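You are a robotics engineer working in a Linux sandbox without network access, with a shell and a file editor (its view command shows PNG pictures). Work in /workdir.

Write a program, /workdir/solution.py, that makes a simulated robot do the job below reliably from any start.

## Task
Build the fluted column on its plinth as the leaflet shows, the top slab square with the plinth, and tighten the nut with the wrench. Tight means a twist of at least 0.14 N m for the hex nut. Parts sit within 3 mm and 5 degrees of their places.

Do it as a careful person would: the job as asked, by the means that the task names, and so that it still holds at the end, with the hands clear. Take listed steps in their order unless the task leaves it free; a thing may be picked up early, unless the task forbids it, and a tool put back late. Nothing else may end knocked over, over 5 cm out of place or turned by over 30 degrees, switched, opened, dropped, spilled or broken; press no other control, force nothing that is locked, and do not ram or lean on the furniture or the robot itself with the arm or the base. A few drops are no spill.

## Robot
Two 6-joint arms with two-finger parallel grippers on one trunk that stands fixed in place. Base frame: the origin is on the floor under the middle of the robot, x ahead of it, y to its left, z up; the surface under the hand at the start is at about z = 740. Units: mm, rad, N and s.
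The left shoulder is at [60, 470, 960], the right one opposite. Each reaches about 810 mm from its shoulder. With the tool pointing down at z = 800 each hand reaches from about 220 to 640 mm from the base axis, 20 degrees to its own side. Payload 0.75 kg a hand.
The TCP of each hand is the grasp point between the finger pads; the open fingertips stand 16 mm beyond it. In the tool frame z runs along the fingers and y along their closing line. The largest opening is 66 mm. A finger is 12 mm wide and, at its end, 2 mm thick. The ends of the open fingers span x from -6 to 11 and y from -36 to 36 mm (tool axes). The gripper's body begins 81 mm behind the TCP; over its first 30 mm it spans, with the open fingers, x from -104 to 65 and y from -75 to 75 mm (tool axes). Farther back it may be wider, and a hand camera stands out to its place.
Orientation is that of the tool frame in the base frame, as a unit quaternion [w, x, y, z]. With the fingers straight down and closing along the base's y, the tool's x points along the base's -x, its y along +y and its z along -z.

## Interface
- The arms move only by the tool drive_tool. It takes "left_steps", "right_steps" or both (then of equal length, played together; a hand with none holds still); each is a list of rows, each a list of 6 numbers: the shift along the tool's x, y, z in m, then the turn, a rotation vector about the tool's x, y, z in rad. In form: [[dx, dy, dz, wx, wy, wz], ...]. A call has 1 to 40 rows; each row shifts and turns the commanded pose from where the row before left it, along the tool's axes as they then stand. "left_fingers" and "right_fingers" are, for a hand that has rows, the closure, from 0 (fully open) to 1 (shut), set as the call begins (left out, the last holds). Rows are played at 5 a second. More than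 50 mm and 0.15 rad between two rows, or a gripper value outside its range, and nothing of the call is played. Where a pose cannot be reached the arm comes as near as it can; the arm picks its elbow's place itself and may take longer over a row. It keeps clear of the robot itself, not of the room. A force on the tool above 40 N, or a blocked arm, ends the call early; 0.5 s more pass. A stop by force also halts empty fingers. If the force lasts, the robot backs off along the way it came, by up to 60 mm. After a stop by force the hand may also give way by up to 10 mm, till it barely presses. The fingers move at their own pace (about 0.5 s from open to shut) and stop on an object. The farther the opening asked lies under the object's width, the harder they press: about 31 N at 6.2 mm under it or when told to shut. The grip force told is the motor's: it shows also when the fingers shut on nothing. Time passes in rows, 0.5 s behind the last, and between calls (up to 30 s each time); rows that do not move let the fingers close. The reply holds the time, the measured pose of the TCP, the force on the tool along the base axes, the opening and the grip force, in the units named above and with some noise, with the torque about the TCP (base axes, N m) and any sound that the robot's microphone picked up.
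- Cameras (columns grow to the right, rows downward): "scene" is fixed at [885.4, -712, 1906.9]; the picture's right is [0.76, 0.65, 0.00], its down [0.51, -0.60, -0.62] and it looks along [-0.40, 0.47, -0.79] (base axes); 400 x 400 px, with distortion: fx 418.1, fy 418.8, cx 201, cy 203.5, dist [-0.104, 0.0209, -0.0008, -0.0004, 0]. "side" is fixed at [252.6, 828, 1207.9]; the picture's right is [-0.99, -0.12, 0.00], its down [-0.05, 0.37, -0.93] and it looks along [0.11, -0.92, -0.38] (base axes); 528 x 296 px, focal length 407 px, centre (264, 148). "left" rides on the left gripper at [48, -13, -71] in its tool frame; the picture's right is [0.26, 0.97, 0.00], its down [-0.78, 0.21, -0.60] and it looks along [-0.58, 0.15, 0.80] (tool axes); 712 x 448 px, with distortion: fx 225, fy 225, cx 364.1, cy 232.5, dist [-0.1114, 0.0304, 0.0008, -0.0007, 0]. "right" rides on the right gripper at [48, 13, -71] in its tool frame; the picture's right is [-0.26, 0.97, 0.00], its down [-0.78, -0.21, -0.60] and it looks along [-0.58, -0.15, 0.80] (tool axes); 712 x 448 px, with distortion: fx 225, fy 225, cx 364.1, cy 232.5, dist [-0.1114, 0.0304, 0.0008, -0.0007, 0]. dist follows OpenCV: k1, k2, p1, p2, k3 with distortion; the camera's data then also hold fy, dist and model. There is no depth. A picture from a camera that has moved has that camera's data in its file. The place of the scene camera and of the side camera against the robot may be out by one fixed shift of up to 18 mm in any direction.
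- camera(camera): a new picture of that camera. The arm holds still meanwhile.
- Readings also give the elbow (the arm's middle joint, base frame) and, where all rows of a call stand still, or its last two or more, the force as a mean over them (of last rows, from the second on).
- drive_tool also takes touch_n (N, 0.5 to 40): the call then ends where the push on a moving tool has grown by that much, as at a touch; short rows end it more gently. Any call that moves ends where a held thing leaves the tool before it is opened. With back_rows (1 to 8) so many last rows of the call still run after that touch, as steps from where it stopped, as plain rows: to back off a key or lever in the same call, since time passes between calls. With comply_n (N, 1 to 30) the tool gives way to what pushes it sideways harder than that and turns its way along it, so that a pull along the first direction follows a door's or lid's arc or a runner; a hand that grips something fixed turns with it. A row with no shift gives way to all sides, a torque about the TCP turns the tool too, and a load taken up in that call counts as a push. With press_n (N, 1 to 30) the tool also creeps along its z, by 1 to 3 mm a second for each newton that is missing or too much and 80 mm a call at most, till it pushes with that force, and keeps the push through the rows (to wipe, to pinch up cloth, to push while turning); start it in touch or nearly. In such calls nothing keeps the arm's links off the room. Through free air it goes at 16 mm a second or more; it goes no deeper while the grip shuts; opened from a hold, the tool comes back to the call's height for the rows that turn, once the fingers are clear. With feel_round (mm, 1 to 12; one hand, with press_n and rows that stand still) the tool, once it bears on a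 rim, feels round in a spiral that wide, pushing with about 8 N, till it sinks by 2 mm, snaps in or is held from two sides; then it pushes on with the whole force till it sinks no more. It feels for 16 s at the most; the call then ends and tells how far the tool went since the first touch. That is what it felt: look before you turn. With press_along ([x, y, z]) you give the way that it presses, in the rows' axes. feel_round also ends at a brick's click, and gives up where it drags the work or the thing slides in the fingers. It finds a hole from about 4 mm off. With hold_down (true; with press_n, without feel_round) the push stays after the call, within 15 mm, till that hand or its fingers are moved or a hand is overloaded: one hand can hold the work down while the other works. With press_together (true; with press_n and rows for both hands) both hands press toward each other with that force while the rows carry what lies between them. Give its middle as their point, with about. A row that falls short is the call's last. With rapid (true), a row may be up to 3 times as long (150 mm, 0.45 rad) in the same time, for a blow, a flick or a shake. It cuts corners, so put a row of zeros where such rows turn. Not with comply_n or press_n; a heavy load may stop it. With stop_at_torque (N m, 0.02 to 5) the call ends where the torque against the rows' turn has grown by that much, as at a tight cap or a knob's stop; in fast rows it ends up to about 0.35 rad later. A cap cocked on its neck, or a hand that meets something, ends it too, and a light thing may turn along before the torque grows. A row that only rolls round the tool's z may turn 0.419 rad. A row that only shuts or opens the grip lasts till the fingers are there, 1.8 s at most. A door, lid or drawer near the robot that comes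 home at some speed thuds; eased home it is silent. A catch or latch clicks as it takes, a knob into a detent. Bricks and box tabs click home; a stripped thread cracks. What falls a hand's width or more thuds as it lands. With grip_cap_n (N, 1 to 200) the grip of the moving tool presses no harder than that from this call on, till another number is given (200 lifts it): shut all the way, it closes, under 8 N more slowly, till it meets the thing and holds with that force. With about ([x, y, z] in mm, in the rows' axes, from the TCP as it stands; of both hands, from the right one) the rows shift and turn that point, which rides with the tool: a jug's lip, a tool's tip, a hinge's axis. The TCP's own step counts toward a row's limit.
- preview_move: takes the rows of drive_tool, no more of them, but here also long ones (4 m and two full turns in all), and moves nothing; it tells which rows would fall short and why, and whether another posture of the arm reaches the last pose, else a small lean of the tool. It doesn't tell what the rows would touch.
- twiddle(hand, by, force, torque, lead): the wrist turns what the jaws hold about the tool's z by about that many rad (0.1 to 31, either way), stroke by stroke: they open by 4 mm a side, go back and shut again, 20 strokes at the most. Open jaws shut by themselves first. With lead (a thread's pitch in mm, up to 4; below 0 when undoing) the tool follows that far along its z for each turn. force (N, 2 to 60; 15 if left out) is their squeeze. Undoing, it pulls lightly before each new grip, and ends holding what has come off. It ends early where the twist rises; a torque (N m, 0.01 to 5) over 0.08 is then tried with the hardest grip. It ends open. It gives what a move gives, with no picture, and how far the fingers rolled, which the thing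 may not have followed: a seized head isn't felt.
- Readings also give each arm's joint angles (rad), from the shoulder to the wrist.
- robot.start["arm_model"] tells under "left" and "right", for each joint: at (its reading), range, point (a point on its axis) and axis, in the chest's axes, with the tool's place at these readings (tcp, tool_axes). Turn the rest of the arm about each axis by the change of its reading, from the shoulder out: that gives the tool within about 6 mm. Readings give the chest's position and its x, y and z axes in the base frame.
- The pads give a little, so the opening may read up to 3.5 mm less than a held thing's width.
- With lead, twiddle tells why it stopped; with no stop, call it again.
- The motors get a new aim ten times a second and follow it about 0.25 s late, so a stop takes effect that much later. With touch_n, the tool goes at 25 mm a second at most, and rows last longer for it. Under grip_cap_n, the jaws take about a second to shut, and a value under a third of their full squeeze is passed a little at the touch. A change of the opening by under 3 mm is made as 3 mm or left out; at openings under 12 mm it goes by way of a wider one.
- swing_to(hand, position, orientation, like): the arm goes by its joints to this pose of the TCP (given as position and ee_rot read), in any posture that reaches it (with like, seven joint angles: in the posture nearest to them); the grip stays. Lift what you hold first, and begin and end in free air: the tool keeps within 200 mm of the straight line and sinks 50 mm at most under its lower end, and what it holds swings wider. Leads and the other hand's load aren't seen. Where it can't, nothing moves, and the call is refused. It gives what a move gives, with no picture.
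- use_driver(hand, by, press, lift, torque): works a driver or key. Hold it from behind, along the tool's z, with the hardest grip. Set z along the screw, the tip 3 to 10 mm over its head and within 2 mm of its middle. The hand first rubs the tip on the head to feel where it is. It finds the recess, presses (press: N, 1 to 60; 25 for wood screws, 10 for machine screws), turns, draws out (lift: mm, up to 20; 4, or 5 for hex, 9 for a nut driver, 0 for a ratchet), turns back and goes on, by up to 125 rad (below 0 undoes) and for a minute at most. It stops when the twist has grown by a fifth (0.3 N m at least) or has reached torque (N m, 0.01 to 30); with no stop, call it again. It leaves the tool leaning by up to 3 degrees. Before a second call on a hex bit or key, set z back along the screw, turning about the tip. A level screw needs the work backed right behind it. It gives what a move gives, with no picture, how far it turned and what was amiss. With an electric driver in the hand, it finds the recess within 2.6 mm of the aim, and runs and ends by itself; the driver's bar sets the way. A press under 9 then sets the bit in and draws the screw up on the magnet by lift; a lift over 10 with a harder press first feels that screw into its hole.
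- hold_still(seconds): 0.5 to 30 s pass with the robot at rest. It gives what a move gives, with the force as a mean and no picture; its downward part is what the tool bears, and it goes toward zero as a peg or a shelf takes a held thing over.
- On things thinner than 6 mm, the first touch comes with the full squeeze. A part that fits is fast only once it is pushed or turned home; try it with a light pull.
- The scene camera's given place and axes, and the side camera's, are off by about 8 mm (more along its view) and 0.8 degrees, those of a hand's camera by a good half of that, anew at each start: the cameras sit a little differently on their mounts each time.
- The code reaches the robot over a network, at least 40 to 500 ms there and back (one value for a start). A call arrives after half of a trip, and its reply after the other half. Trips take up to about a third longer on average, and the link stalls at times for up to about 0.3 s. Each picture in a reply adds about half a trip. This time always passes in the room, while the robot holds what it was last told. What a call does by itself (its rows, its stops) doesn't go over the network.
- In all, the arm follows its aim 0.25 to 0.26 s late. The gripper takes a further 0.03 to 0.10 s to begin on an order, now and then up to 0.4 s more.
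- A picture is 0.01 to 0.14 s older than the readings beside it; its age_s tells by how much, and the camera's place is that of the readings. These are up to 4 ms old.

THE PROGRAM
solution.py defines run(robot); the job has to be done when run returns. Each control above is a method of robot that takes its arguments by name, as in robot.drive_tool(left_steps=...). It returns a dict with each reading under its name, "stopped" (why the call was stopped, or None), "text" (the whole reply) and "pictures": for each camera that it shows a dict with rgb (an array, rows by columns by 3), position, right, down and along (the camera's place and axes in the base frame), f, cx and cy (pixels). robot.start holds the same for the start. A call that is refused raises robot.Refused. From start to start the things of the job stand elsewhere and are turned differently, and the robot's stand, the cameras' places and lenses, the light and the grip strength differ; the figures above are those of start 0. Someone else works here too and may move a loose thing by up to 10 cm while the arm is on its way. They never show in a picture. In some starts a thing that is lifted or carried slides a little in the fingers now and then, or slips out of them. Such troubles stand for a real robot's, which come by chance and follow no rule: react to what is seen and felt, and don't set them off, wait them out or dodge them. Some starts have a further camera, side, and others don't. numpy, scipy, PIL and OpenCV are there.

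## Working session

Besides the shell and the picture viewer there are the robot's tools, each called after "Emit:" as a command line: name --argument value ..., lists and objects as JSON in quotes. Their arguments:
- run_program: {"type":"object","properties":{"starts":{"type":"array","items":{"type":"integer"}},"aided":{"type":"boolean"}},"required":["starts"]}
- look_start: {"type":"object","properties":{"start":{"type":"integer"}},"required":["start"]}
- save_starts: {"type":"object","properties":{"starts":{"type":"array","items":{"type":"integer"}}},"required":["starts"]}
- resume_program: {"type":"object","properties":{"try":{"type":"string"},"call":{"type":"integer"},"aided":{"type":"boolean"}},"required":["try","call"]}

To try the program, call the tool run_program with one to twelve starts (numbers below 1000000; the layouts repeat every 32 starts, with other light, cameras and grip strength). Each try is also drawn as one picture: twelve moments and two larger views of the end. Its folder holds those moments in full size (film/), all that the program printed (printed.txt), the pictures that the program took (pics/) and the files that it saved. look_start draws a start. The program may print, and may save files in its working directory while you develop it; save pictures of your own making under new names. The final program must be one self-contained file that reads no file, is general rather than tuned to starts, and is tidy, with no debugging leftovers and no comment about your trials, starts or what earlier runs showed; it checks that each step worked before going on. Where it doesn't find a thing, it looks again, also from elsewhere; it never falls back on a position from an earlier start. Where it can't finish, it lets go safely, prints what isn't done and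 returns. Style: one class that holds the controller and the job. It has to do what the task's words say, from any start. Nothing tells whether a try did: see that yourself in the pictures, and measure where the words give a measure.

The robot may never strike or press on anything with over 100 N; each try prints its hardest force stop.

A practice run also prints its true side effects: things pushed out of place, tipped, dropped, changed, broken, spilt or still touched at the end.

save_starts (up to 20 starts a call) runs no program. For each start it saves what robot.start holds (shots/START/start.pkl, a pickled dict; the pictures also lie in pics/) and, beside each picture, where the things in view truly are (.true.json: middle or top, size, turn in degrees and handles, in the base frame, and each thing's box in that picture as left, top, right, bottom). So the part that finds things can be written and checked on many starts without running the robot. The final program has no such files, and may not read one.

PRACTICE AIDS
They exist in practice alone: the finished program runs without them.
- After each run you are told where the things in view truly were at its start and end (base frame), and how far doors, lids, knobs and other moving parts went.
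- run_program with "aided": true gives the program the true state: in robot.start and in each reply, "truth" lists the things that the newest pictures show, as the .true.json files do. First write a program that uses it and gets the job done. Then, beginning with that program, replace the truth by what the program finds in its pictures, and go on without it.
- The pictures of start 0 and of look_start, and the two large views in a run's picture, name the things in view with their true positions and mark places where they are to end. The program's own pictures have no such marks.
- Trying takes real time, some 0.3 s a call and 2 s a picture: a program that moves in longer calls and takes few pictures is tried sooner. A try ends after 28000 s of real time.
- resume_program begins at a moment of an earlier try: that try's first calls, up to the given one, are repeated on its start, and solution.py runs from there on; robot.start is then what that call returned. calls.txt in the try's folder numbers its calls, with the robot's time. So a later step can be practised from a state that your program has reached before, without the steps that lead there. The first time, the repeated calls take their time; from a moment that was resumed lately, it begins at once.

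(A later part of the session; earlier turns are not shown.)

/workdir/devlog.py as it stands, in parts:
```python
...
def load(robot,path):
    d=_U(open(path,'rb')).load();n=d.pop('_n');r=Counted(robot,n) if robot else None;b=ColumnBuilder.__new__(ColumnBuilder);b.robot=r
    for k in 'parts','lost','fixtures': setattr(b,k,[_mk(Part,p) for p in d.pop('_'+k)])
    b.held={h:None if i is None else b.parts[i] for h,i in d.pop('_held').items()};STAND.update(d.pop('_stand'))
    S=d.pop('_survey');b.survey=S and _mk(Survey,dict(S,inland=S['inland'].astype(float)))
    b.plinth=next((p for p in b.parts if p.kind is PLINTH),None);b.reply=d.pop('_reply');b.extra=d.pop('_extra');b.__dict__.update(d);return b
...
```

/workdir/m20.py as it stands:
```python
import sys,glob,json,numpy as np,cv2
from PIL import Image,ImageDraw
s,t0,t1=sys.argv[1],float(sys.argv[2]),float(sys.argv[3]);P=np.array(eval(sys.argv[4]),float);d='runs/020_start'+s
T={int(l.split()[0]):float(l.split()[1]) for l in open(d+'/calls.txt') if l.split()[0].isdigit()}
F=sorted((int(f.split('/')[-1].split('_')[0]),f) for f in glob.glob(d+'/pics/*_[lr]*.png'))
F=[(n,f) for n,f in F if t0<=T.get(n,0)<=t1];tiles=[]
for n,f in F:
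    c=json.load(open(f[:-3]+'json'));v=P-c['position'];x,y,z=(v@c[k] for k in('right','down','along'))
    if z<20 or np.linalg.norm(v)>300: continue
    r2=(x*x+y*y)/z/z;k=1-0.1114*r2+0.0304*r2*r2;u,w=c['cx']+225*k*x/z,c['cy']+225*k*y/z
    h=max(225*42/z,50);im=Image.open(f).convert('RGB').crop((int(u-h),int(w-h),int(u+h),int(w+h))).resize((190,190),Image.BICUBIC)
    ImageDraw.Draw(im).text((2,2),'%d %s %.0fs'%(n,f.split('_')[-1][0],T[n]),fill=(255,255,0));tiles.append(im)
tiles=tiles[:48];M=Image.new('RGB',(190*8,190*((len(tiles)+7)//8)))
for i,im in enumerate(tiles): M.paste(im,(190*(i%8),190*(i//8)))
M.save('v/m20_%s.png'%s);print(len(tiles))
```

View /workdir/v/m20_237.png

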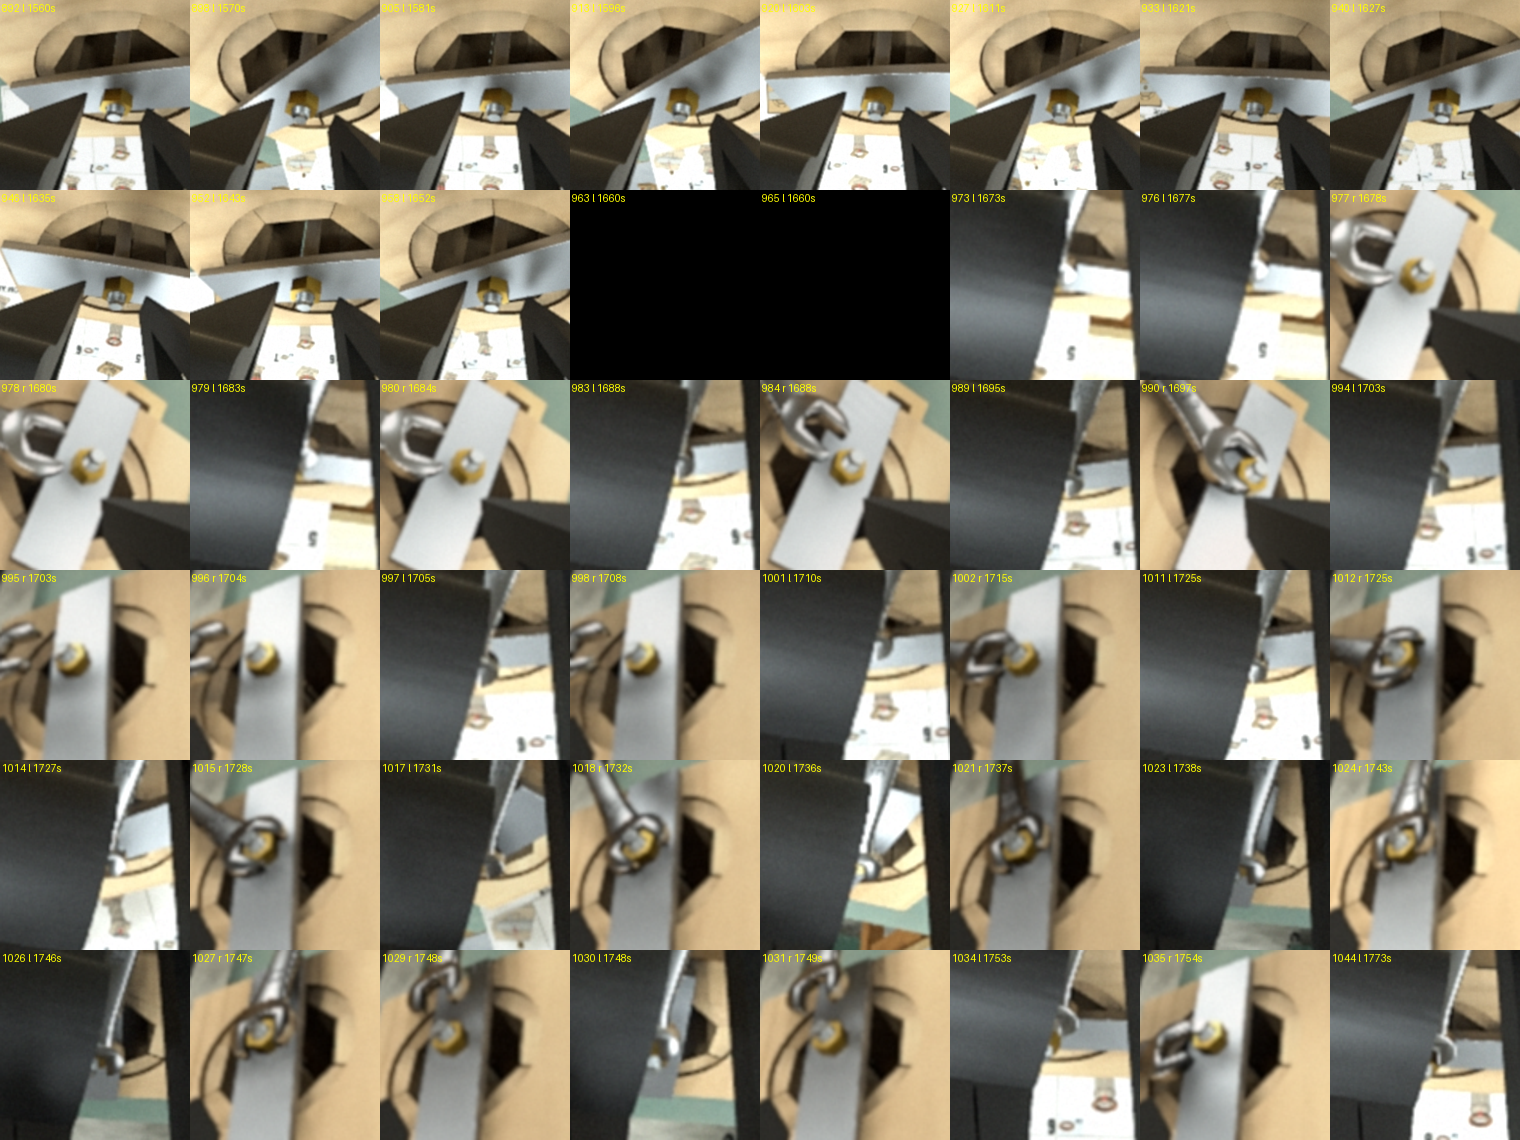

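View /workdir/v/m20_238.png

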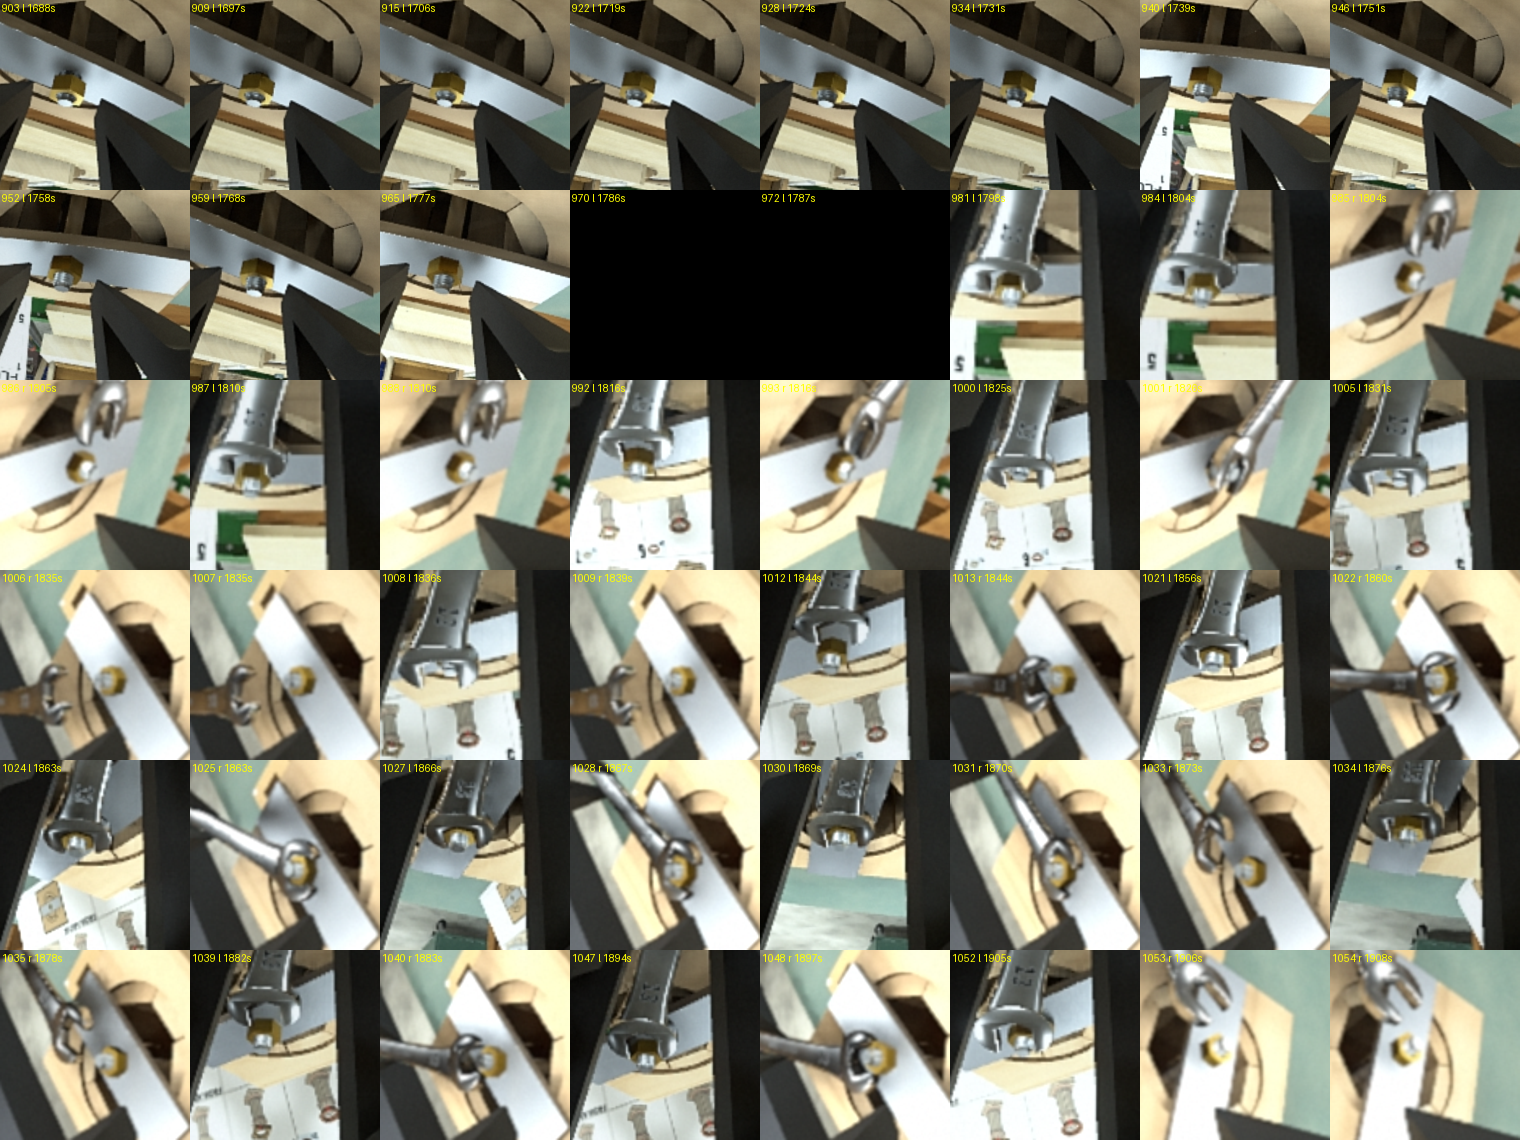

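View /workdir/v/m20_244.png

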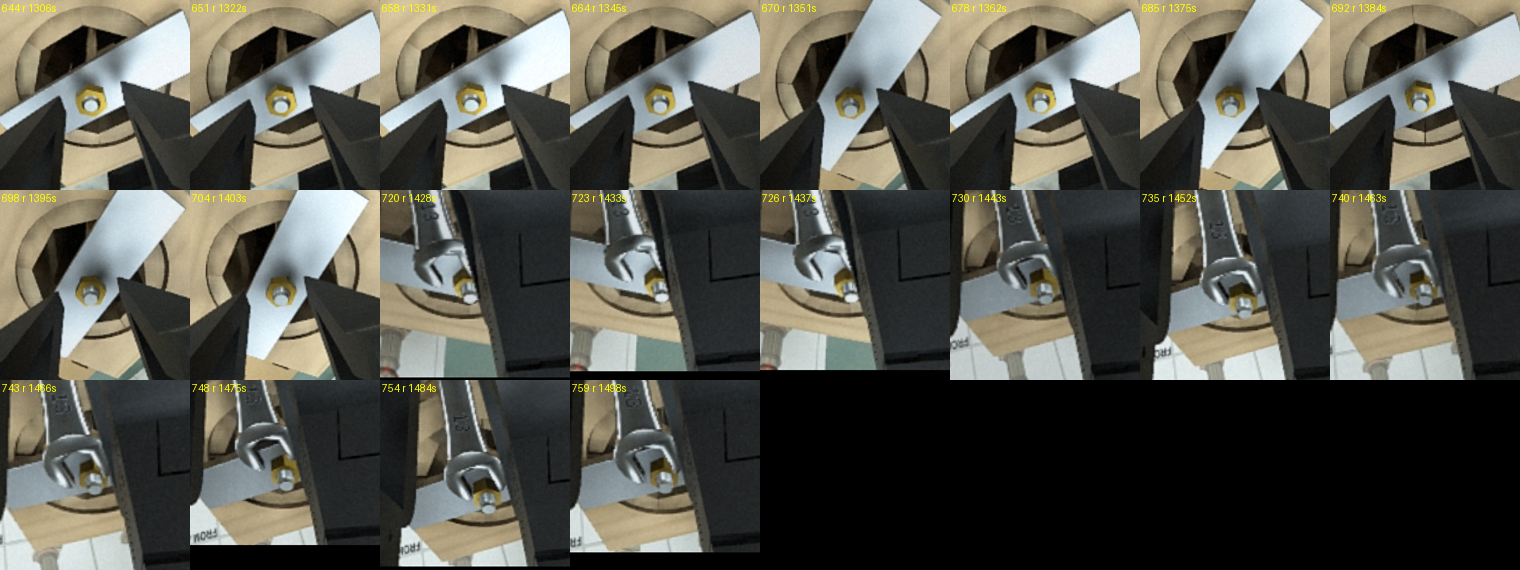

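```bash
cd /workdir && sed -i 's/tiles=tiles\[:48\]/tiles=tiles[:64]/' m20.py && python3 m20.py 237 1750 2420 "(465,40,941)" && python3 m20.py 244 1500 2860 "(465,-110,941)"; sed -n '/^class View/,/^def /p' src/25_mesh.py src/10_geom.py | head -60; sed -n '/def picture/,/^$/p' src/50_ctrl.py; ls runs/020_start244/pics/*.png | sed 's/.*\///' | sort -n | awk -F_ '$1>715' | tr '\n' ' ' | sed 's/\.png//g; s/_left/l/g; s/_right/r/g; s/_scene/s/g'
```

```text
64
64
class View:
    """A hand camera's picture, with both arms' motor angles and openings at that time."""

    def __init__(self, hand, picture, joints, widths, errors):
        self.hand, self.joints, self.widths = hand, joints, widths
        self.rgb = np.ascontiguousarray(picture["rgb"][:, :, :3])
        self.focal = np.array([picture["f"], picture.get("fy", picture["f"])], float)
        self.centre = np.array([picture["cx"], picture["cy"]], float) - 0.5
        self.dist = np.array(picture.get("dist", np.zeros(5)), float)
        self.adopt(errors)

    def adopt(self, errors):
        """Works out where the tools and the camera were, and which pixels the own fingers leave clear."""
        self.tools = {hand: true_tool(hand, self.joints[hand], errors[hand]) for hand in SIDE}
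        self.pose = self.camera_pose(errors[self.hand])
        self.eye = self.pose[:3, 3]
        covered = np.zeros(self.rgb.shape[:2], np.uint8)
        for side in (-1, 1):
            corners = np.array(finger_sections(self.widths[self.hand], side))
            points = apply(self.tools[self.hand], np.linspace(corners[:-1], corners[1:], 8).reshape(-1, 3))
            pixels = self.project(points[(points - self.eye) @ self.pose[:3, 2] > 2])
            cv2.fillConvexPoly(covered, cv2.convexHull(np.clip(pixels, -3000, 3000).astype(np.int32)), 1)
        rim = 9 if errors[self.hand].any() else 45
        self.clear = cv2.dilate(covered, np.ones((rim, rim), np.uint8)) == 0

    def move(self, T):
        """Takes the camera and its hand to have stood elsewhere."""
        self.pose, self.tools[self.hand] = T @ self.pose, T @ self.tools[self.hand]
        self.eye = self.pose[:3, 3]

    def tones(self):
        """Brightness and two colour differences, on a scale on which light and shade count alike."""
        r, g, b = np.log(cv2.GaussianBlur(self.rgb.astype(np.float32), (0, 0), 0.6) + 25).transpose(2, 0, 1)
        return np.dstack([(r + g + b) / 3, 1.6 * (r - g), 0.8 * (g - b)])

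    def camera_pose(self, errors):
        return true_tool(self.hand, self.joints[self.hand], errors) @ MOUNT[self.hand] @ twist_pose(errors[6:12])

    def project(self, points):
        """Pixels of points in the base frame; far outside the picture for what lies behind or beside it."""
        local = (points - self.eye) @ self.pose[:3, :3]
        depth = np.maximum(local[..., 2], 1e-3)
        x, y = local[..., 0] / depth, local[..., 1] / depth
        r2 = np.minimum(x * x + y * y, 6.0)
        k1, k2, p1, p2, k3 = self.dist
        radial = 1 + r2 * (k1 + r2 * (k2 + r2 * k3))
        x, y = np.clip(x, -20, 20), np.clip(y, -20, 20)
        return np.stack([x * radial + 2 * p1 * x * y + p2 * (r2 + 2 * x * x),
                         y * radial + p1 * (r2 + 2 * y * y) + 2 * p2 * x * y], -1) * self.focal + self.centre

    def bearings(self, pixels):
        """Unit rays through pixels, in the camera's axes."""
        flat = (np.asarray(pixels, float).reshape(-1, 1, 2) - self.centre) / self.focal
        ideal = cv2.undistortPointsIter(flat, np.eye(3), self.dist, None, None, (3, 30, 1e-8))[:, 0]
        return unit(np.c_[ideal, np.ones(len(ideal))])

    def rays(self, pixels):
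        return self.bearings(pixels) @ self.pose[:3, :3].T

    def picture(self, hand):
        shot = self.robot.camera(camera=hand)["pictures"][hand]
        return View(hand, shot, {h: self.read_joints(h) for h in SIDE}, {h: self.width(h) for h in SIDE}, self.errors)

720r 723r 724l 725l 726r 727l 730r 731l 735r 736l 740r 741l 742l 743r 744l 748r 749l 754r 755l 759r 760l 761l 762r 763l 767r 768l 773r 774l 776r 777l 779r 780l 782r 783l 785r 786l 788r 789l 791r 792l 805l 808l 811l 814l 817l 820l 823l 826l 829l 832l 837r 840r 844r 847r 850r 853r 856r 859r 862r 865r 871r 873r 884r 888r 889l 890l 891r 892l 895r 896l 906r 907l 911r 912l 913l 914r 915l 918r 919l 925r 926l 930r 931l 932l 933r 934l 939r 940l 945r 946l 951r 952l 953l 954r 955l 959r 960l 969r 970l 977r 980l 990r 1000l 1003l 1006l 1009l 1012l 1015l 1018l 1021l 1024l 1027l 1032r 1035r 1038r 1041r 1044r 1047r 1050r 1054r 1057r 1060r 1066r 1068r 1075r 1078r 1079l 1080l 1081r 1082l 1085r 1086l 1093r 1094l 1098r 1099l 1100l 1101r 1102l 1105r 1106l 1110r 1111l 1116r 1117l 1118l 1119r 1120l 1123r 1124l 1128r 1129l 1133r 1134l 1135l 1136r 1137l 1140r 1141l 1149r 1150l 1157r 1162r 1169l 1172l 1175l 1178l 1182l 1185l 1188l 1191l 1194l 1197l 1202r 1205r 1208r 1211r 1214r 1217r 1220r 1223r 1226r 1229r 1235r 1237r 1245r 1248r 1249l 1250l 1251r 1252l 1255r 1256l 1260r 1261l 1265r 1266l 1267l 1268r 1269l 1272r 1273l 1281r 1282l 1286r 1287l 1288l 1289r 1290l 1294r 1295l 1299r 1300l 1304r 1305l 1306l 1307r 1308l 1311r 1312l 1316r 1317l 1325r 1330r 1337l 1340l 1343l 1346l 1349l 1352l 1355l 1358l 1361l 1364l 1369r 1372r 1375r 1378r 1381r 1384r 1387r 1390r 1393r 1397r 1403r 1405r 1414r 1417r 1418l 1419l 1420r 1421l 1424r 1425l 1429r 1430l 1434r 1435l 1436l 1437r 1438l 1440r 1441l 1450r 1451l 1453r 1454l 1456r 1457l 1459r 1460l 1467r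 1471l 1474l 1480r 1489l 1492l 1495l 1498l 1501l 1504l 1507l 1510l 1513l 1516l 1521r 1524r 1527r 1530r 1533r 1536r 1539r 1542r 1545r 1549r 1556l 1559l 1562l 1565l 1568l 1571l 1574l 1577l 1580l 1583l 1588r 1591r 1594r 1597r 1600r 1603r 1606r 1609r 1612r 1615r 
```

View /workdir/v/m20_237.png

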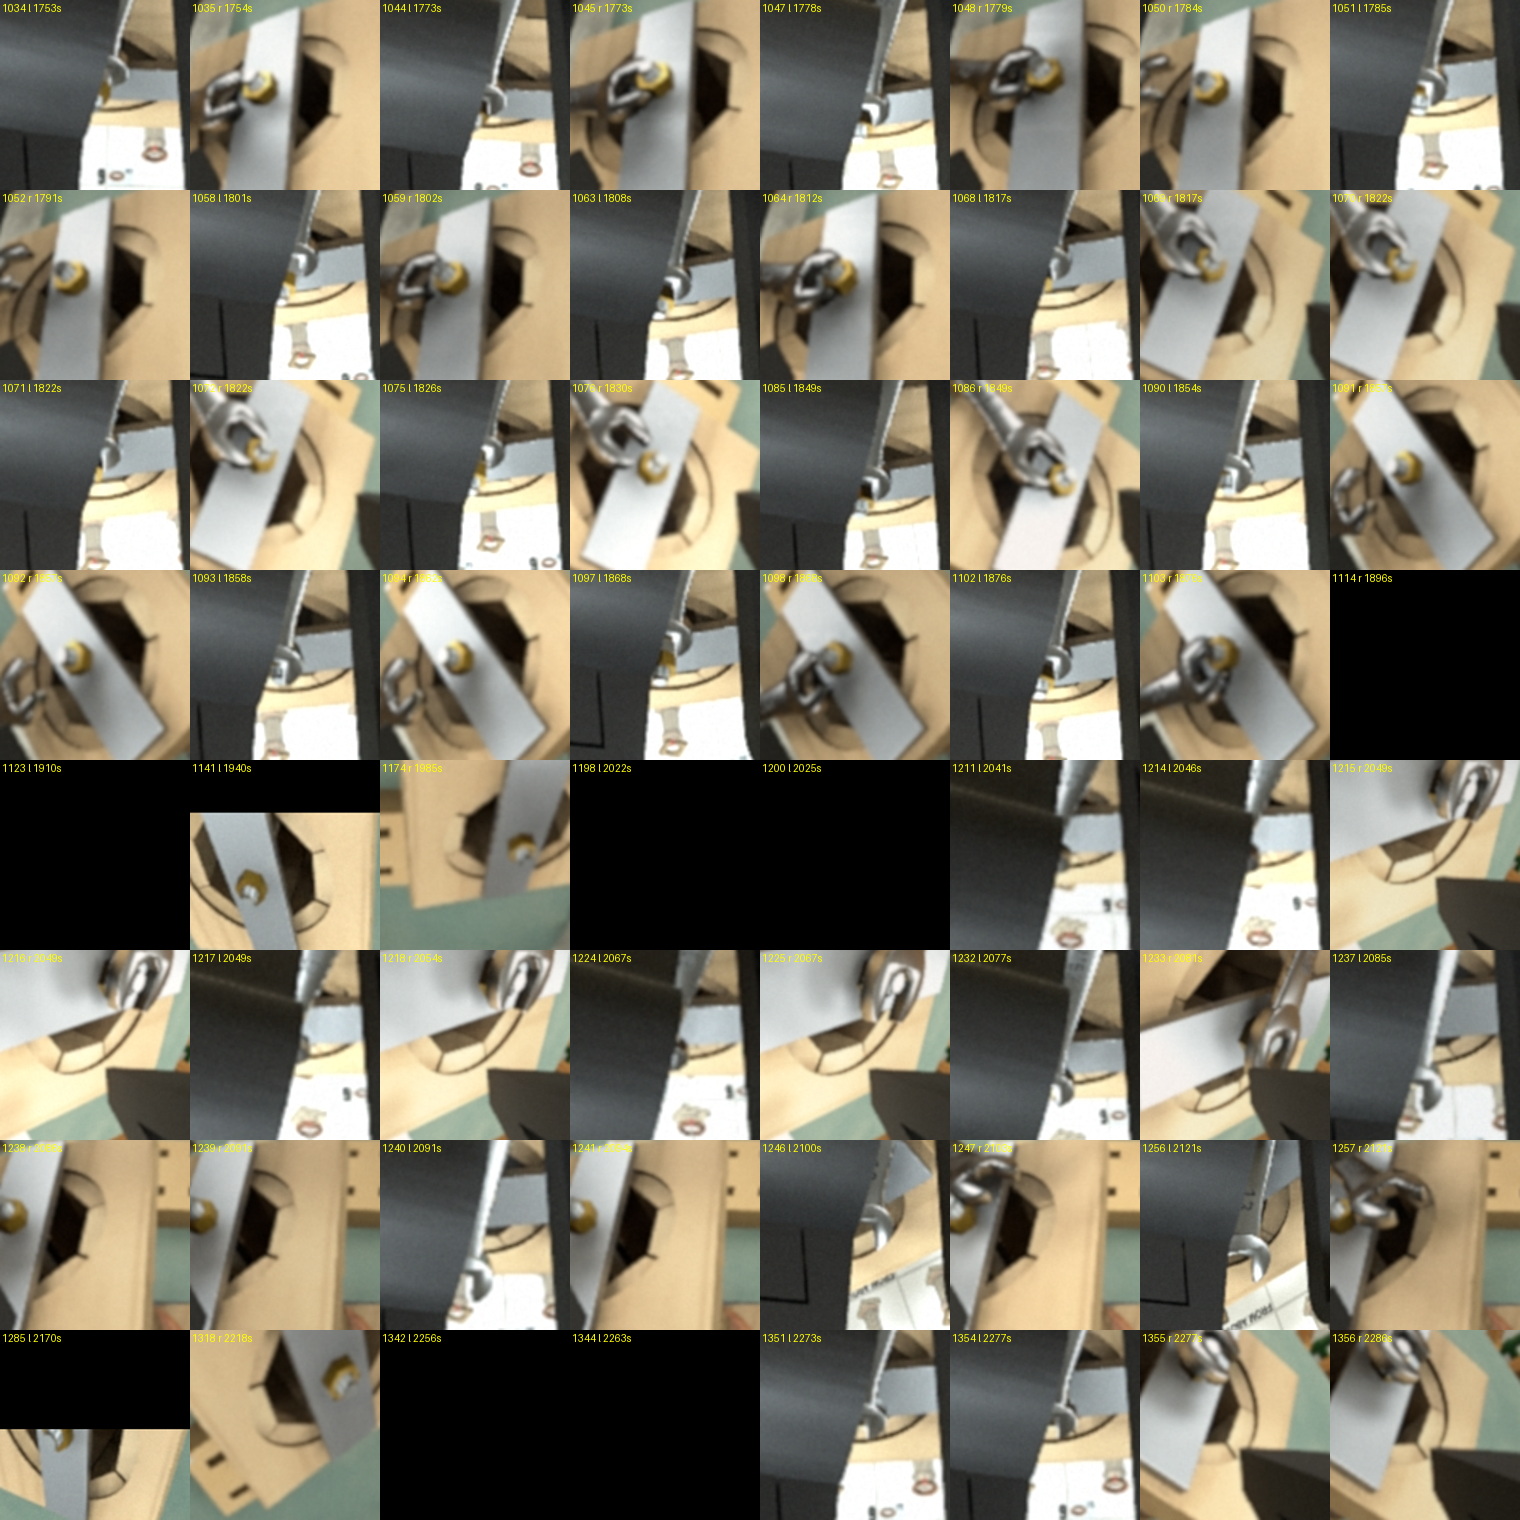

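View /workdir/v/m20_244.png

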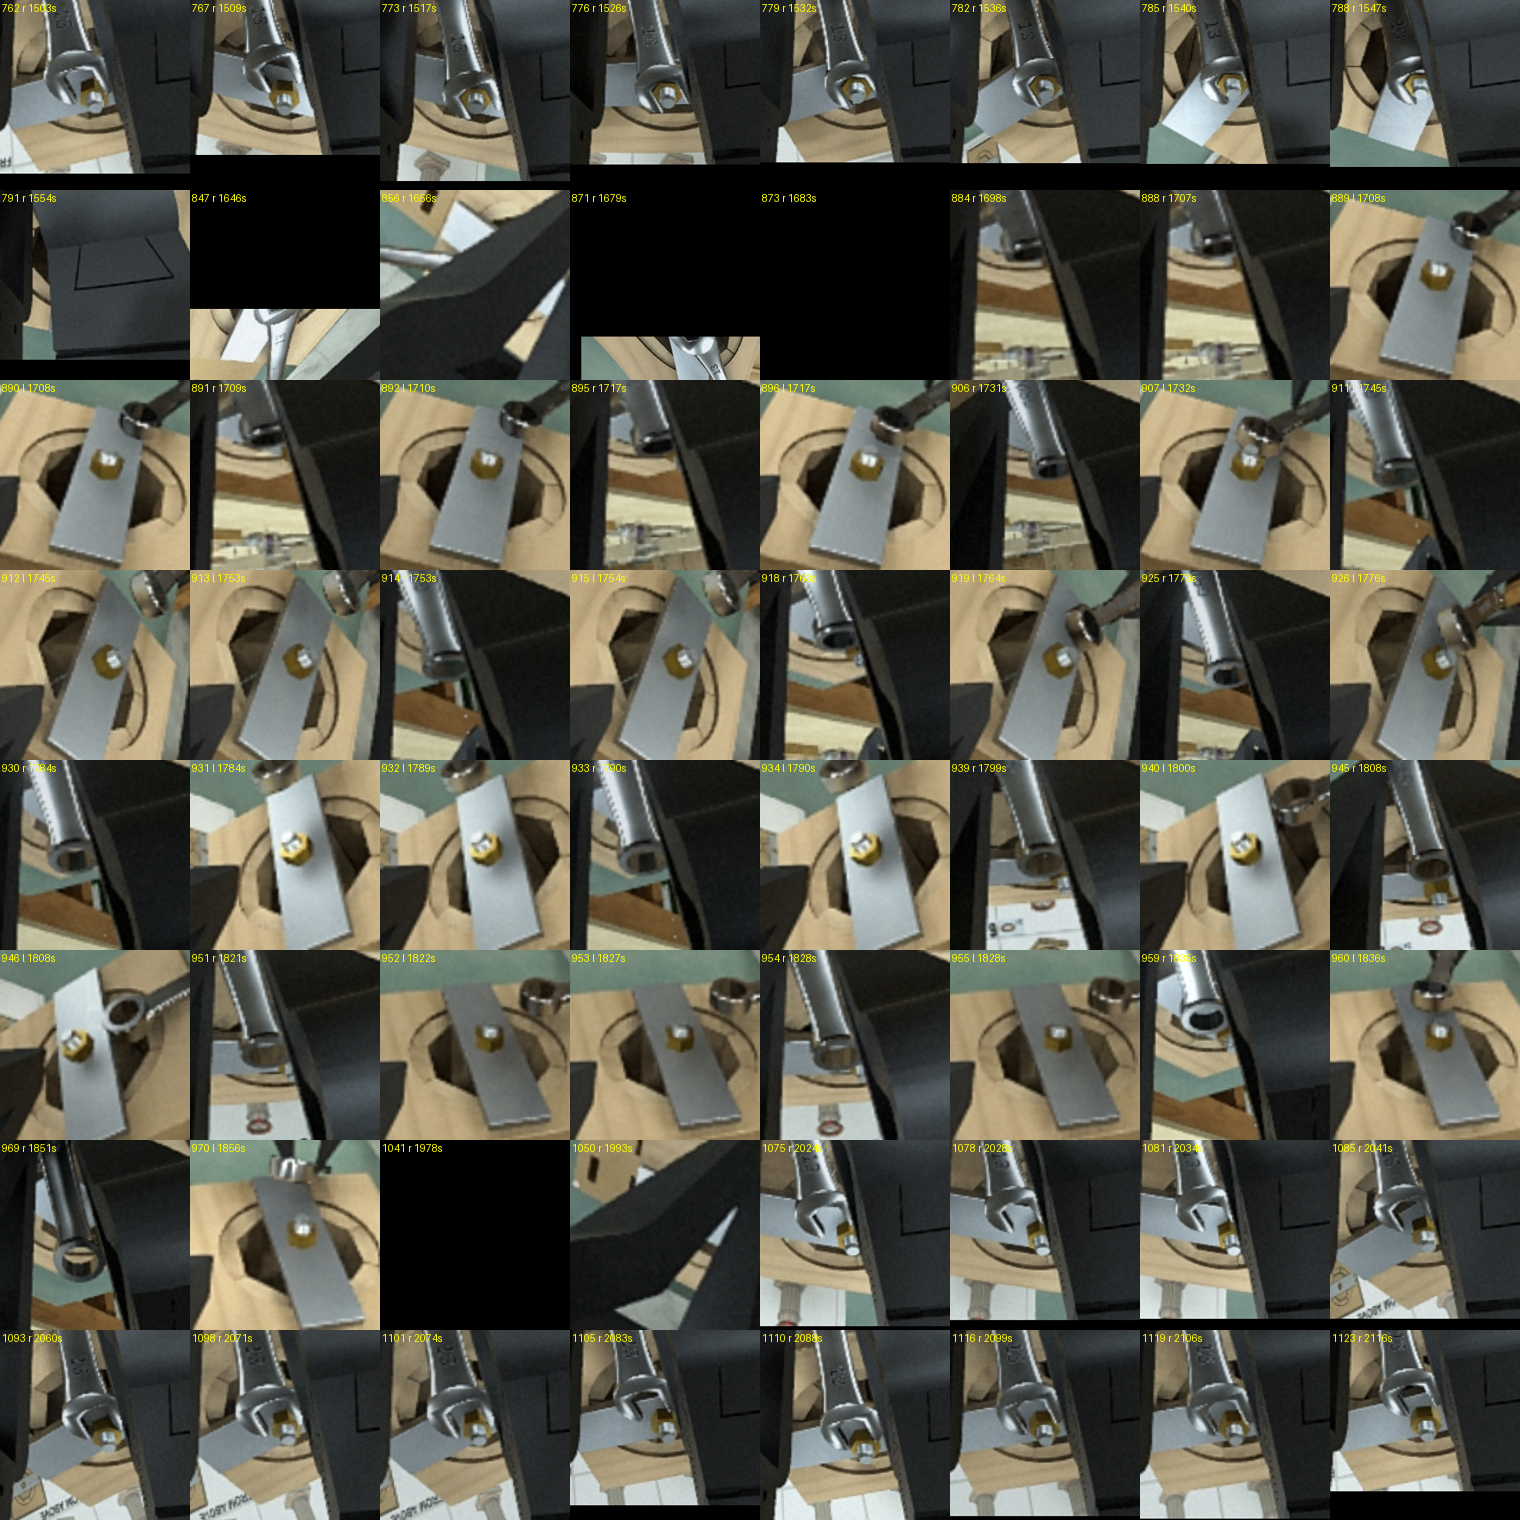

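```bash
cd /workdir && cat > m21.py <<'EOF'
import glob,json,re,numpy as np
for s in range(236,248):
    d='runs/020_start%d'%s
    F=sorted((int(f.split('/')[-1].split('_')[0]),f.split('_')[-1][0],json.load(open(f))) for f in glob.glob(d+'/pics/*_[lr]*.json') if int(f.split('/')[-1].split('_')[0])>0)
    T={int(l.split()[0]):float(l.split()[1]) for l in open(d+'/calls.txt') if l.split()[0].isdigit()}
    # first triple: own, watcher, watcher (recount)
    k=next((i for i in range(len(F)-3) if F[i][0]>600 and F[i][1]!=F[i+1][1]==F[i+2][1]!=F[i+3][1] and F[i+3][0]-F[i][0]==3),None)
    if k is None: print(s,'none');continue
    own=F[k][1];out=[];last=None;h0=None
    for n,h,c in F[k:k+70]:
        if h==own:
            a=np.degrees(np.arctan2(c['right'][1],c['right'][0]));h0=a if h0 is None else h0;out.append('%d'%((a-h0+180)%360-180))
        else:
            p=np.array(c['position'])
            if last is None or np.linalg.norm(p-last)>8: out.append('<W>')
            last=p
    print(s,own,' '.join(out)[:230])
EOF
python3 m21.py; for s in 224 225 226 227 228 229 231 232 233 234; do echo $s $(grep -E "on_flats|recount" runs/019_start$s/log.txt | awk '{print ($3=="recount")?"|":substr($4,1,1)}' | tr -d '\n'); done; grep -E "on_flats" runs/019_start225/log.txt | cut -c1-210; grep -hE "on_flats" runs/019_start2{24,25,26,27,31,32,33,34}/log.txt | grep -i false | cut -c1-200
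```

```text
236 l 0 <W> 0 -13 -13 -10 <W> -10 -12 -12 -30 -47 -65 -82 -98 -103 115 116 116 116 -50 -49
237 l 0 <W> 0 -30 -30 -26 <W> -26 -30 -31 -48 -65 -82 -98 -104 -100 -16 -15 -33 -28 -29 -30 -26 <W> -26 -29 -29 -25 <W> -25 -28 -28 -92 <W> <W> -91 7 -114 -75 -110
238 l 0 <W> 0 -28 -28 -23 <W> -23 -28 -28 -46 -64 -73 -69 -34 -34 -30 <W> -30 -7 -7 -25 -42 -58 -74 -70 3 3 -14 -9 -77 -77 10 -91 -88 -71 -172 33 133 -169
239 l 0 <W> 0 -30 -30 -48 -66 -75 -71 -6 -6 -1 <W> -1 -7 -7 -2 <W> -2 -12 -11 -28 -44 -40 -36 -36 -52 -59 -84 -83
240 l 0 <W> 0 -44 -45 -63 -80 -97 -105 -101 -38 -38 -55 -71 -98 -96
241 l 0 <W> 0 -30 -30 -26 <W> -26 -27 -27 -45 -63 -81 -99 -105 -101 -40 -40 -52 -60 -80 -78
242 l 0 <W> 0 -46 -45 -63 -80 -97 -104 -100 -37 -36 -54 -70 -98 -96
243 l 0 <W> 0 -15 -15 -10 <W> -10 -12 -12 -29 -47 -64 -72 -68 -6 -6 -23 -38 -80 -79
244 r 0 <W> 0 -39 -39 -35 <W> -35 -41 -41 -36 <W> -36 -3 -4 -22 -39 -57 -74 -90 -99 <W> <W> <W> <W> <W> <W> <W> <W> <W> <W> -30 80 48 81 173 -21 -162 155 -134 -157 89 91 40 40 <W> 40 43 43
245 l 0 <W> 0 -6 -6 -23 -41 -58 -76 -92 -100 -96 -31 -31 -28 <W> -28 -29 -30 -38 -34 -26 -27 -36 -43 -51 -49
246 l 0 <W> 0 2 1 5 <W> 5 -55 -54 -72 -67 -5 -5 -22 -40 -57 -73 -70 -7 -7 -14 -80 -79
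247 l 0 <W> 0 -44 -44 -62 -80 -97 -104 -100 -38 -38 -55 -71 -92 -90
224 F|F|F|TTTTT|TTT|
225 F|TTTTTTF|TT|
226 TTT|TTTTT|
227 TTTTTT|TTT|
228
229 TTTTT|F|F|F|F|F|F|F|
231 TTTT|TTTTT|
232 TTT|TTTTT|
233 TTTT|F|TTTT|
234 TTTT|TTTT|
 739  1440s on_flats False jaw [-0.1 -2.1  6.5 -0.5 -2.8] radial-1 yaw -31 nut unseen slab unseen
 751  1458s on_flats True jaw [ 0.7  0.9  0.2 -1.1  0. ] radial-1 yaw -30 nut unseen slab unseen
 754  1463s on_flats True jaw [ 0.1  1.5  0.3  0.6 -0.8] radial-17 yaw -47 nut unseen slab unseen
 757  1468s on_flats True jaw [-0.1  0.9  0.3  0.7 -0.9] radial-34 yaw -64 nut unseen slab unseen
 760  1472s on_flats True jaw [-0.8  0.5  0.5 -1.2  0.1] radial-51 yaw -81 nut unseen slab unseen
 763  1477s on_flats True jaw [-1.   2.1 -0.3 -0.4 -0.7] radial-67 yaw -97 nut unseen slab unseen
 766  1482s on_flats True jaw [-0.3  0.9  0.1 -0.2 -1. ] radial-82 yaw -111 nut unseen slab unseen
 769  1486s on_flats False jaw [-0.7  4.5  2.3 -0.4 -1.5] radial-88 yaw -118 nut unseen slab unseen
 781  1506s on_flats True jaw [ 0.4  1.5  0.4  0.2 -0. ] radial-25 yaw -55 nut unseen slab unseen
 784  1510s on_flats True jaw [ 0.8  0.9  0.2  1.6 -0.3] radial-30 yaw -59 nut unseen slab unseen
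 876  1432s on_flats False jaw [-1.9  0.4  4.9 -0.6 -2.1] radial+43 yaw -11 nut unseen slab unseen
 898  1459s on_flats False jaw [ 0.9  1.6  3.7 -0.4 -0.2] radial+43 yaw -10 nut unseen slab unseen
 915  1480s on_flats False jaw [-0.1  2.4  4.  -0.3 -1.8] radial+44 yaw -10 nut unseen slab unseen
 739  1440s on_flats False jaw [-0.1 -2.1  6.5 -0.5 -2.8] radial-1 yaw -31 nut unseen slab unseen
 769  1486s on_flats False jaw [-0.7  4.5  2.3 -0.4 -1.5] radial-88 yaw -118 nut unseen slab unseen
 840  1366s on_flats False jaw [-0.6  4.3  2.5  0.4 -1.1] radial+25 yaw -21 nut unseen slab unseen
```

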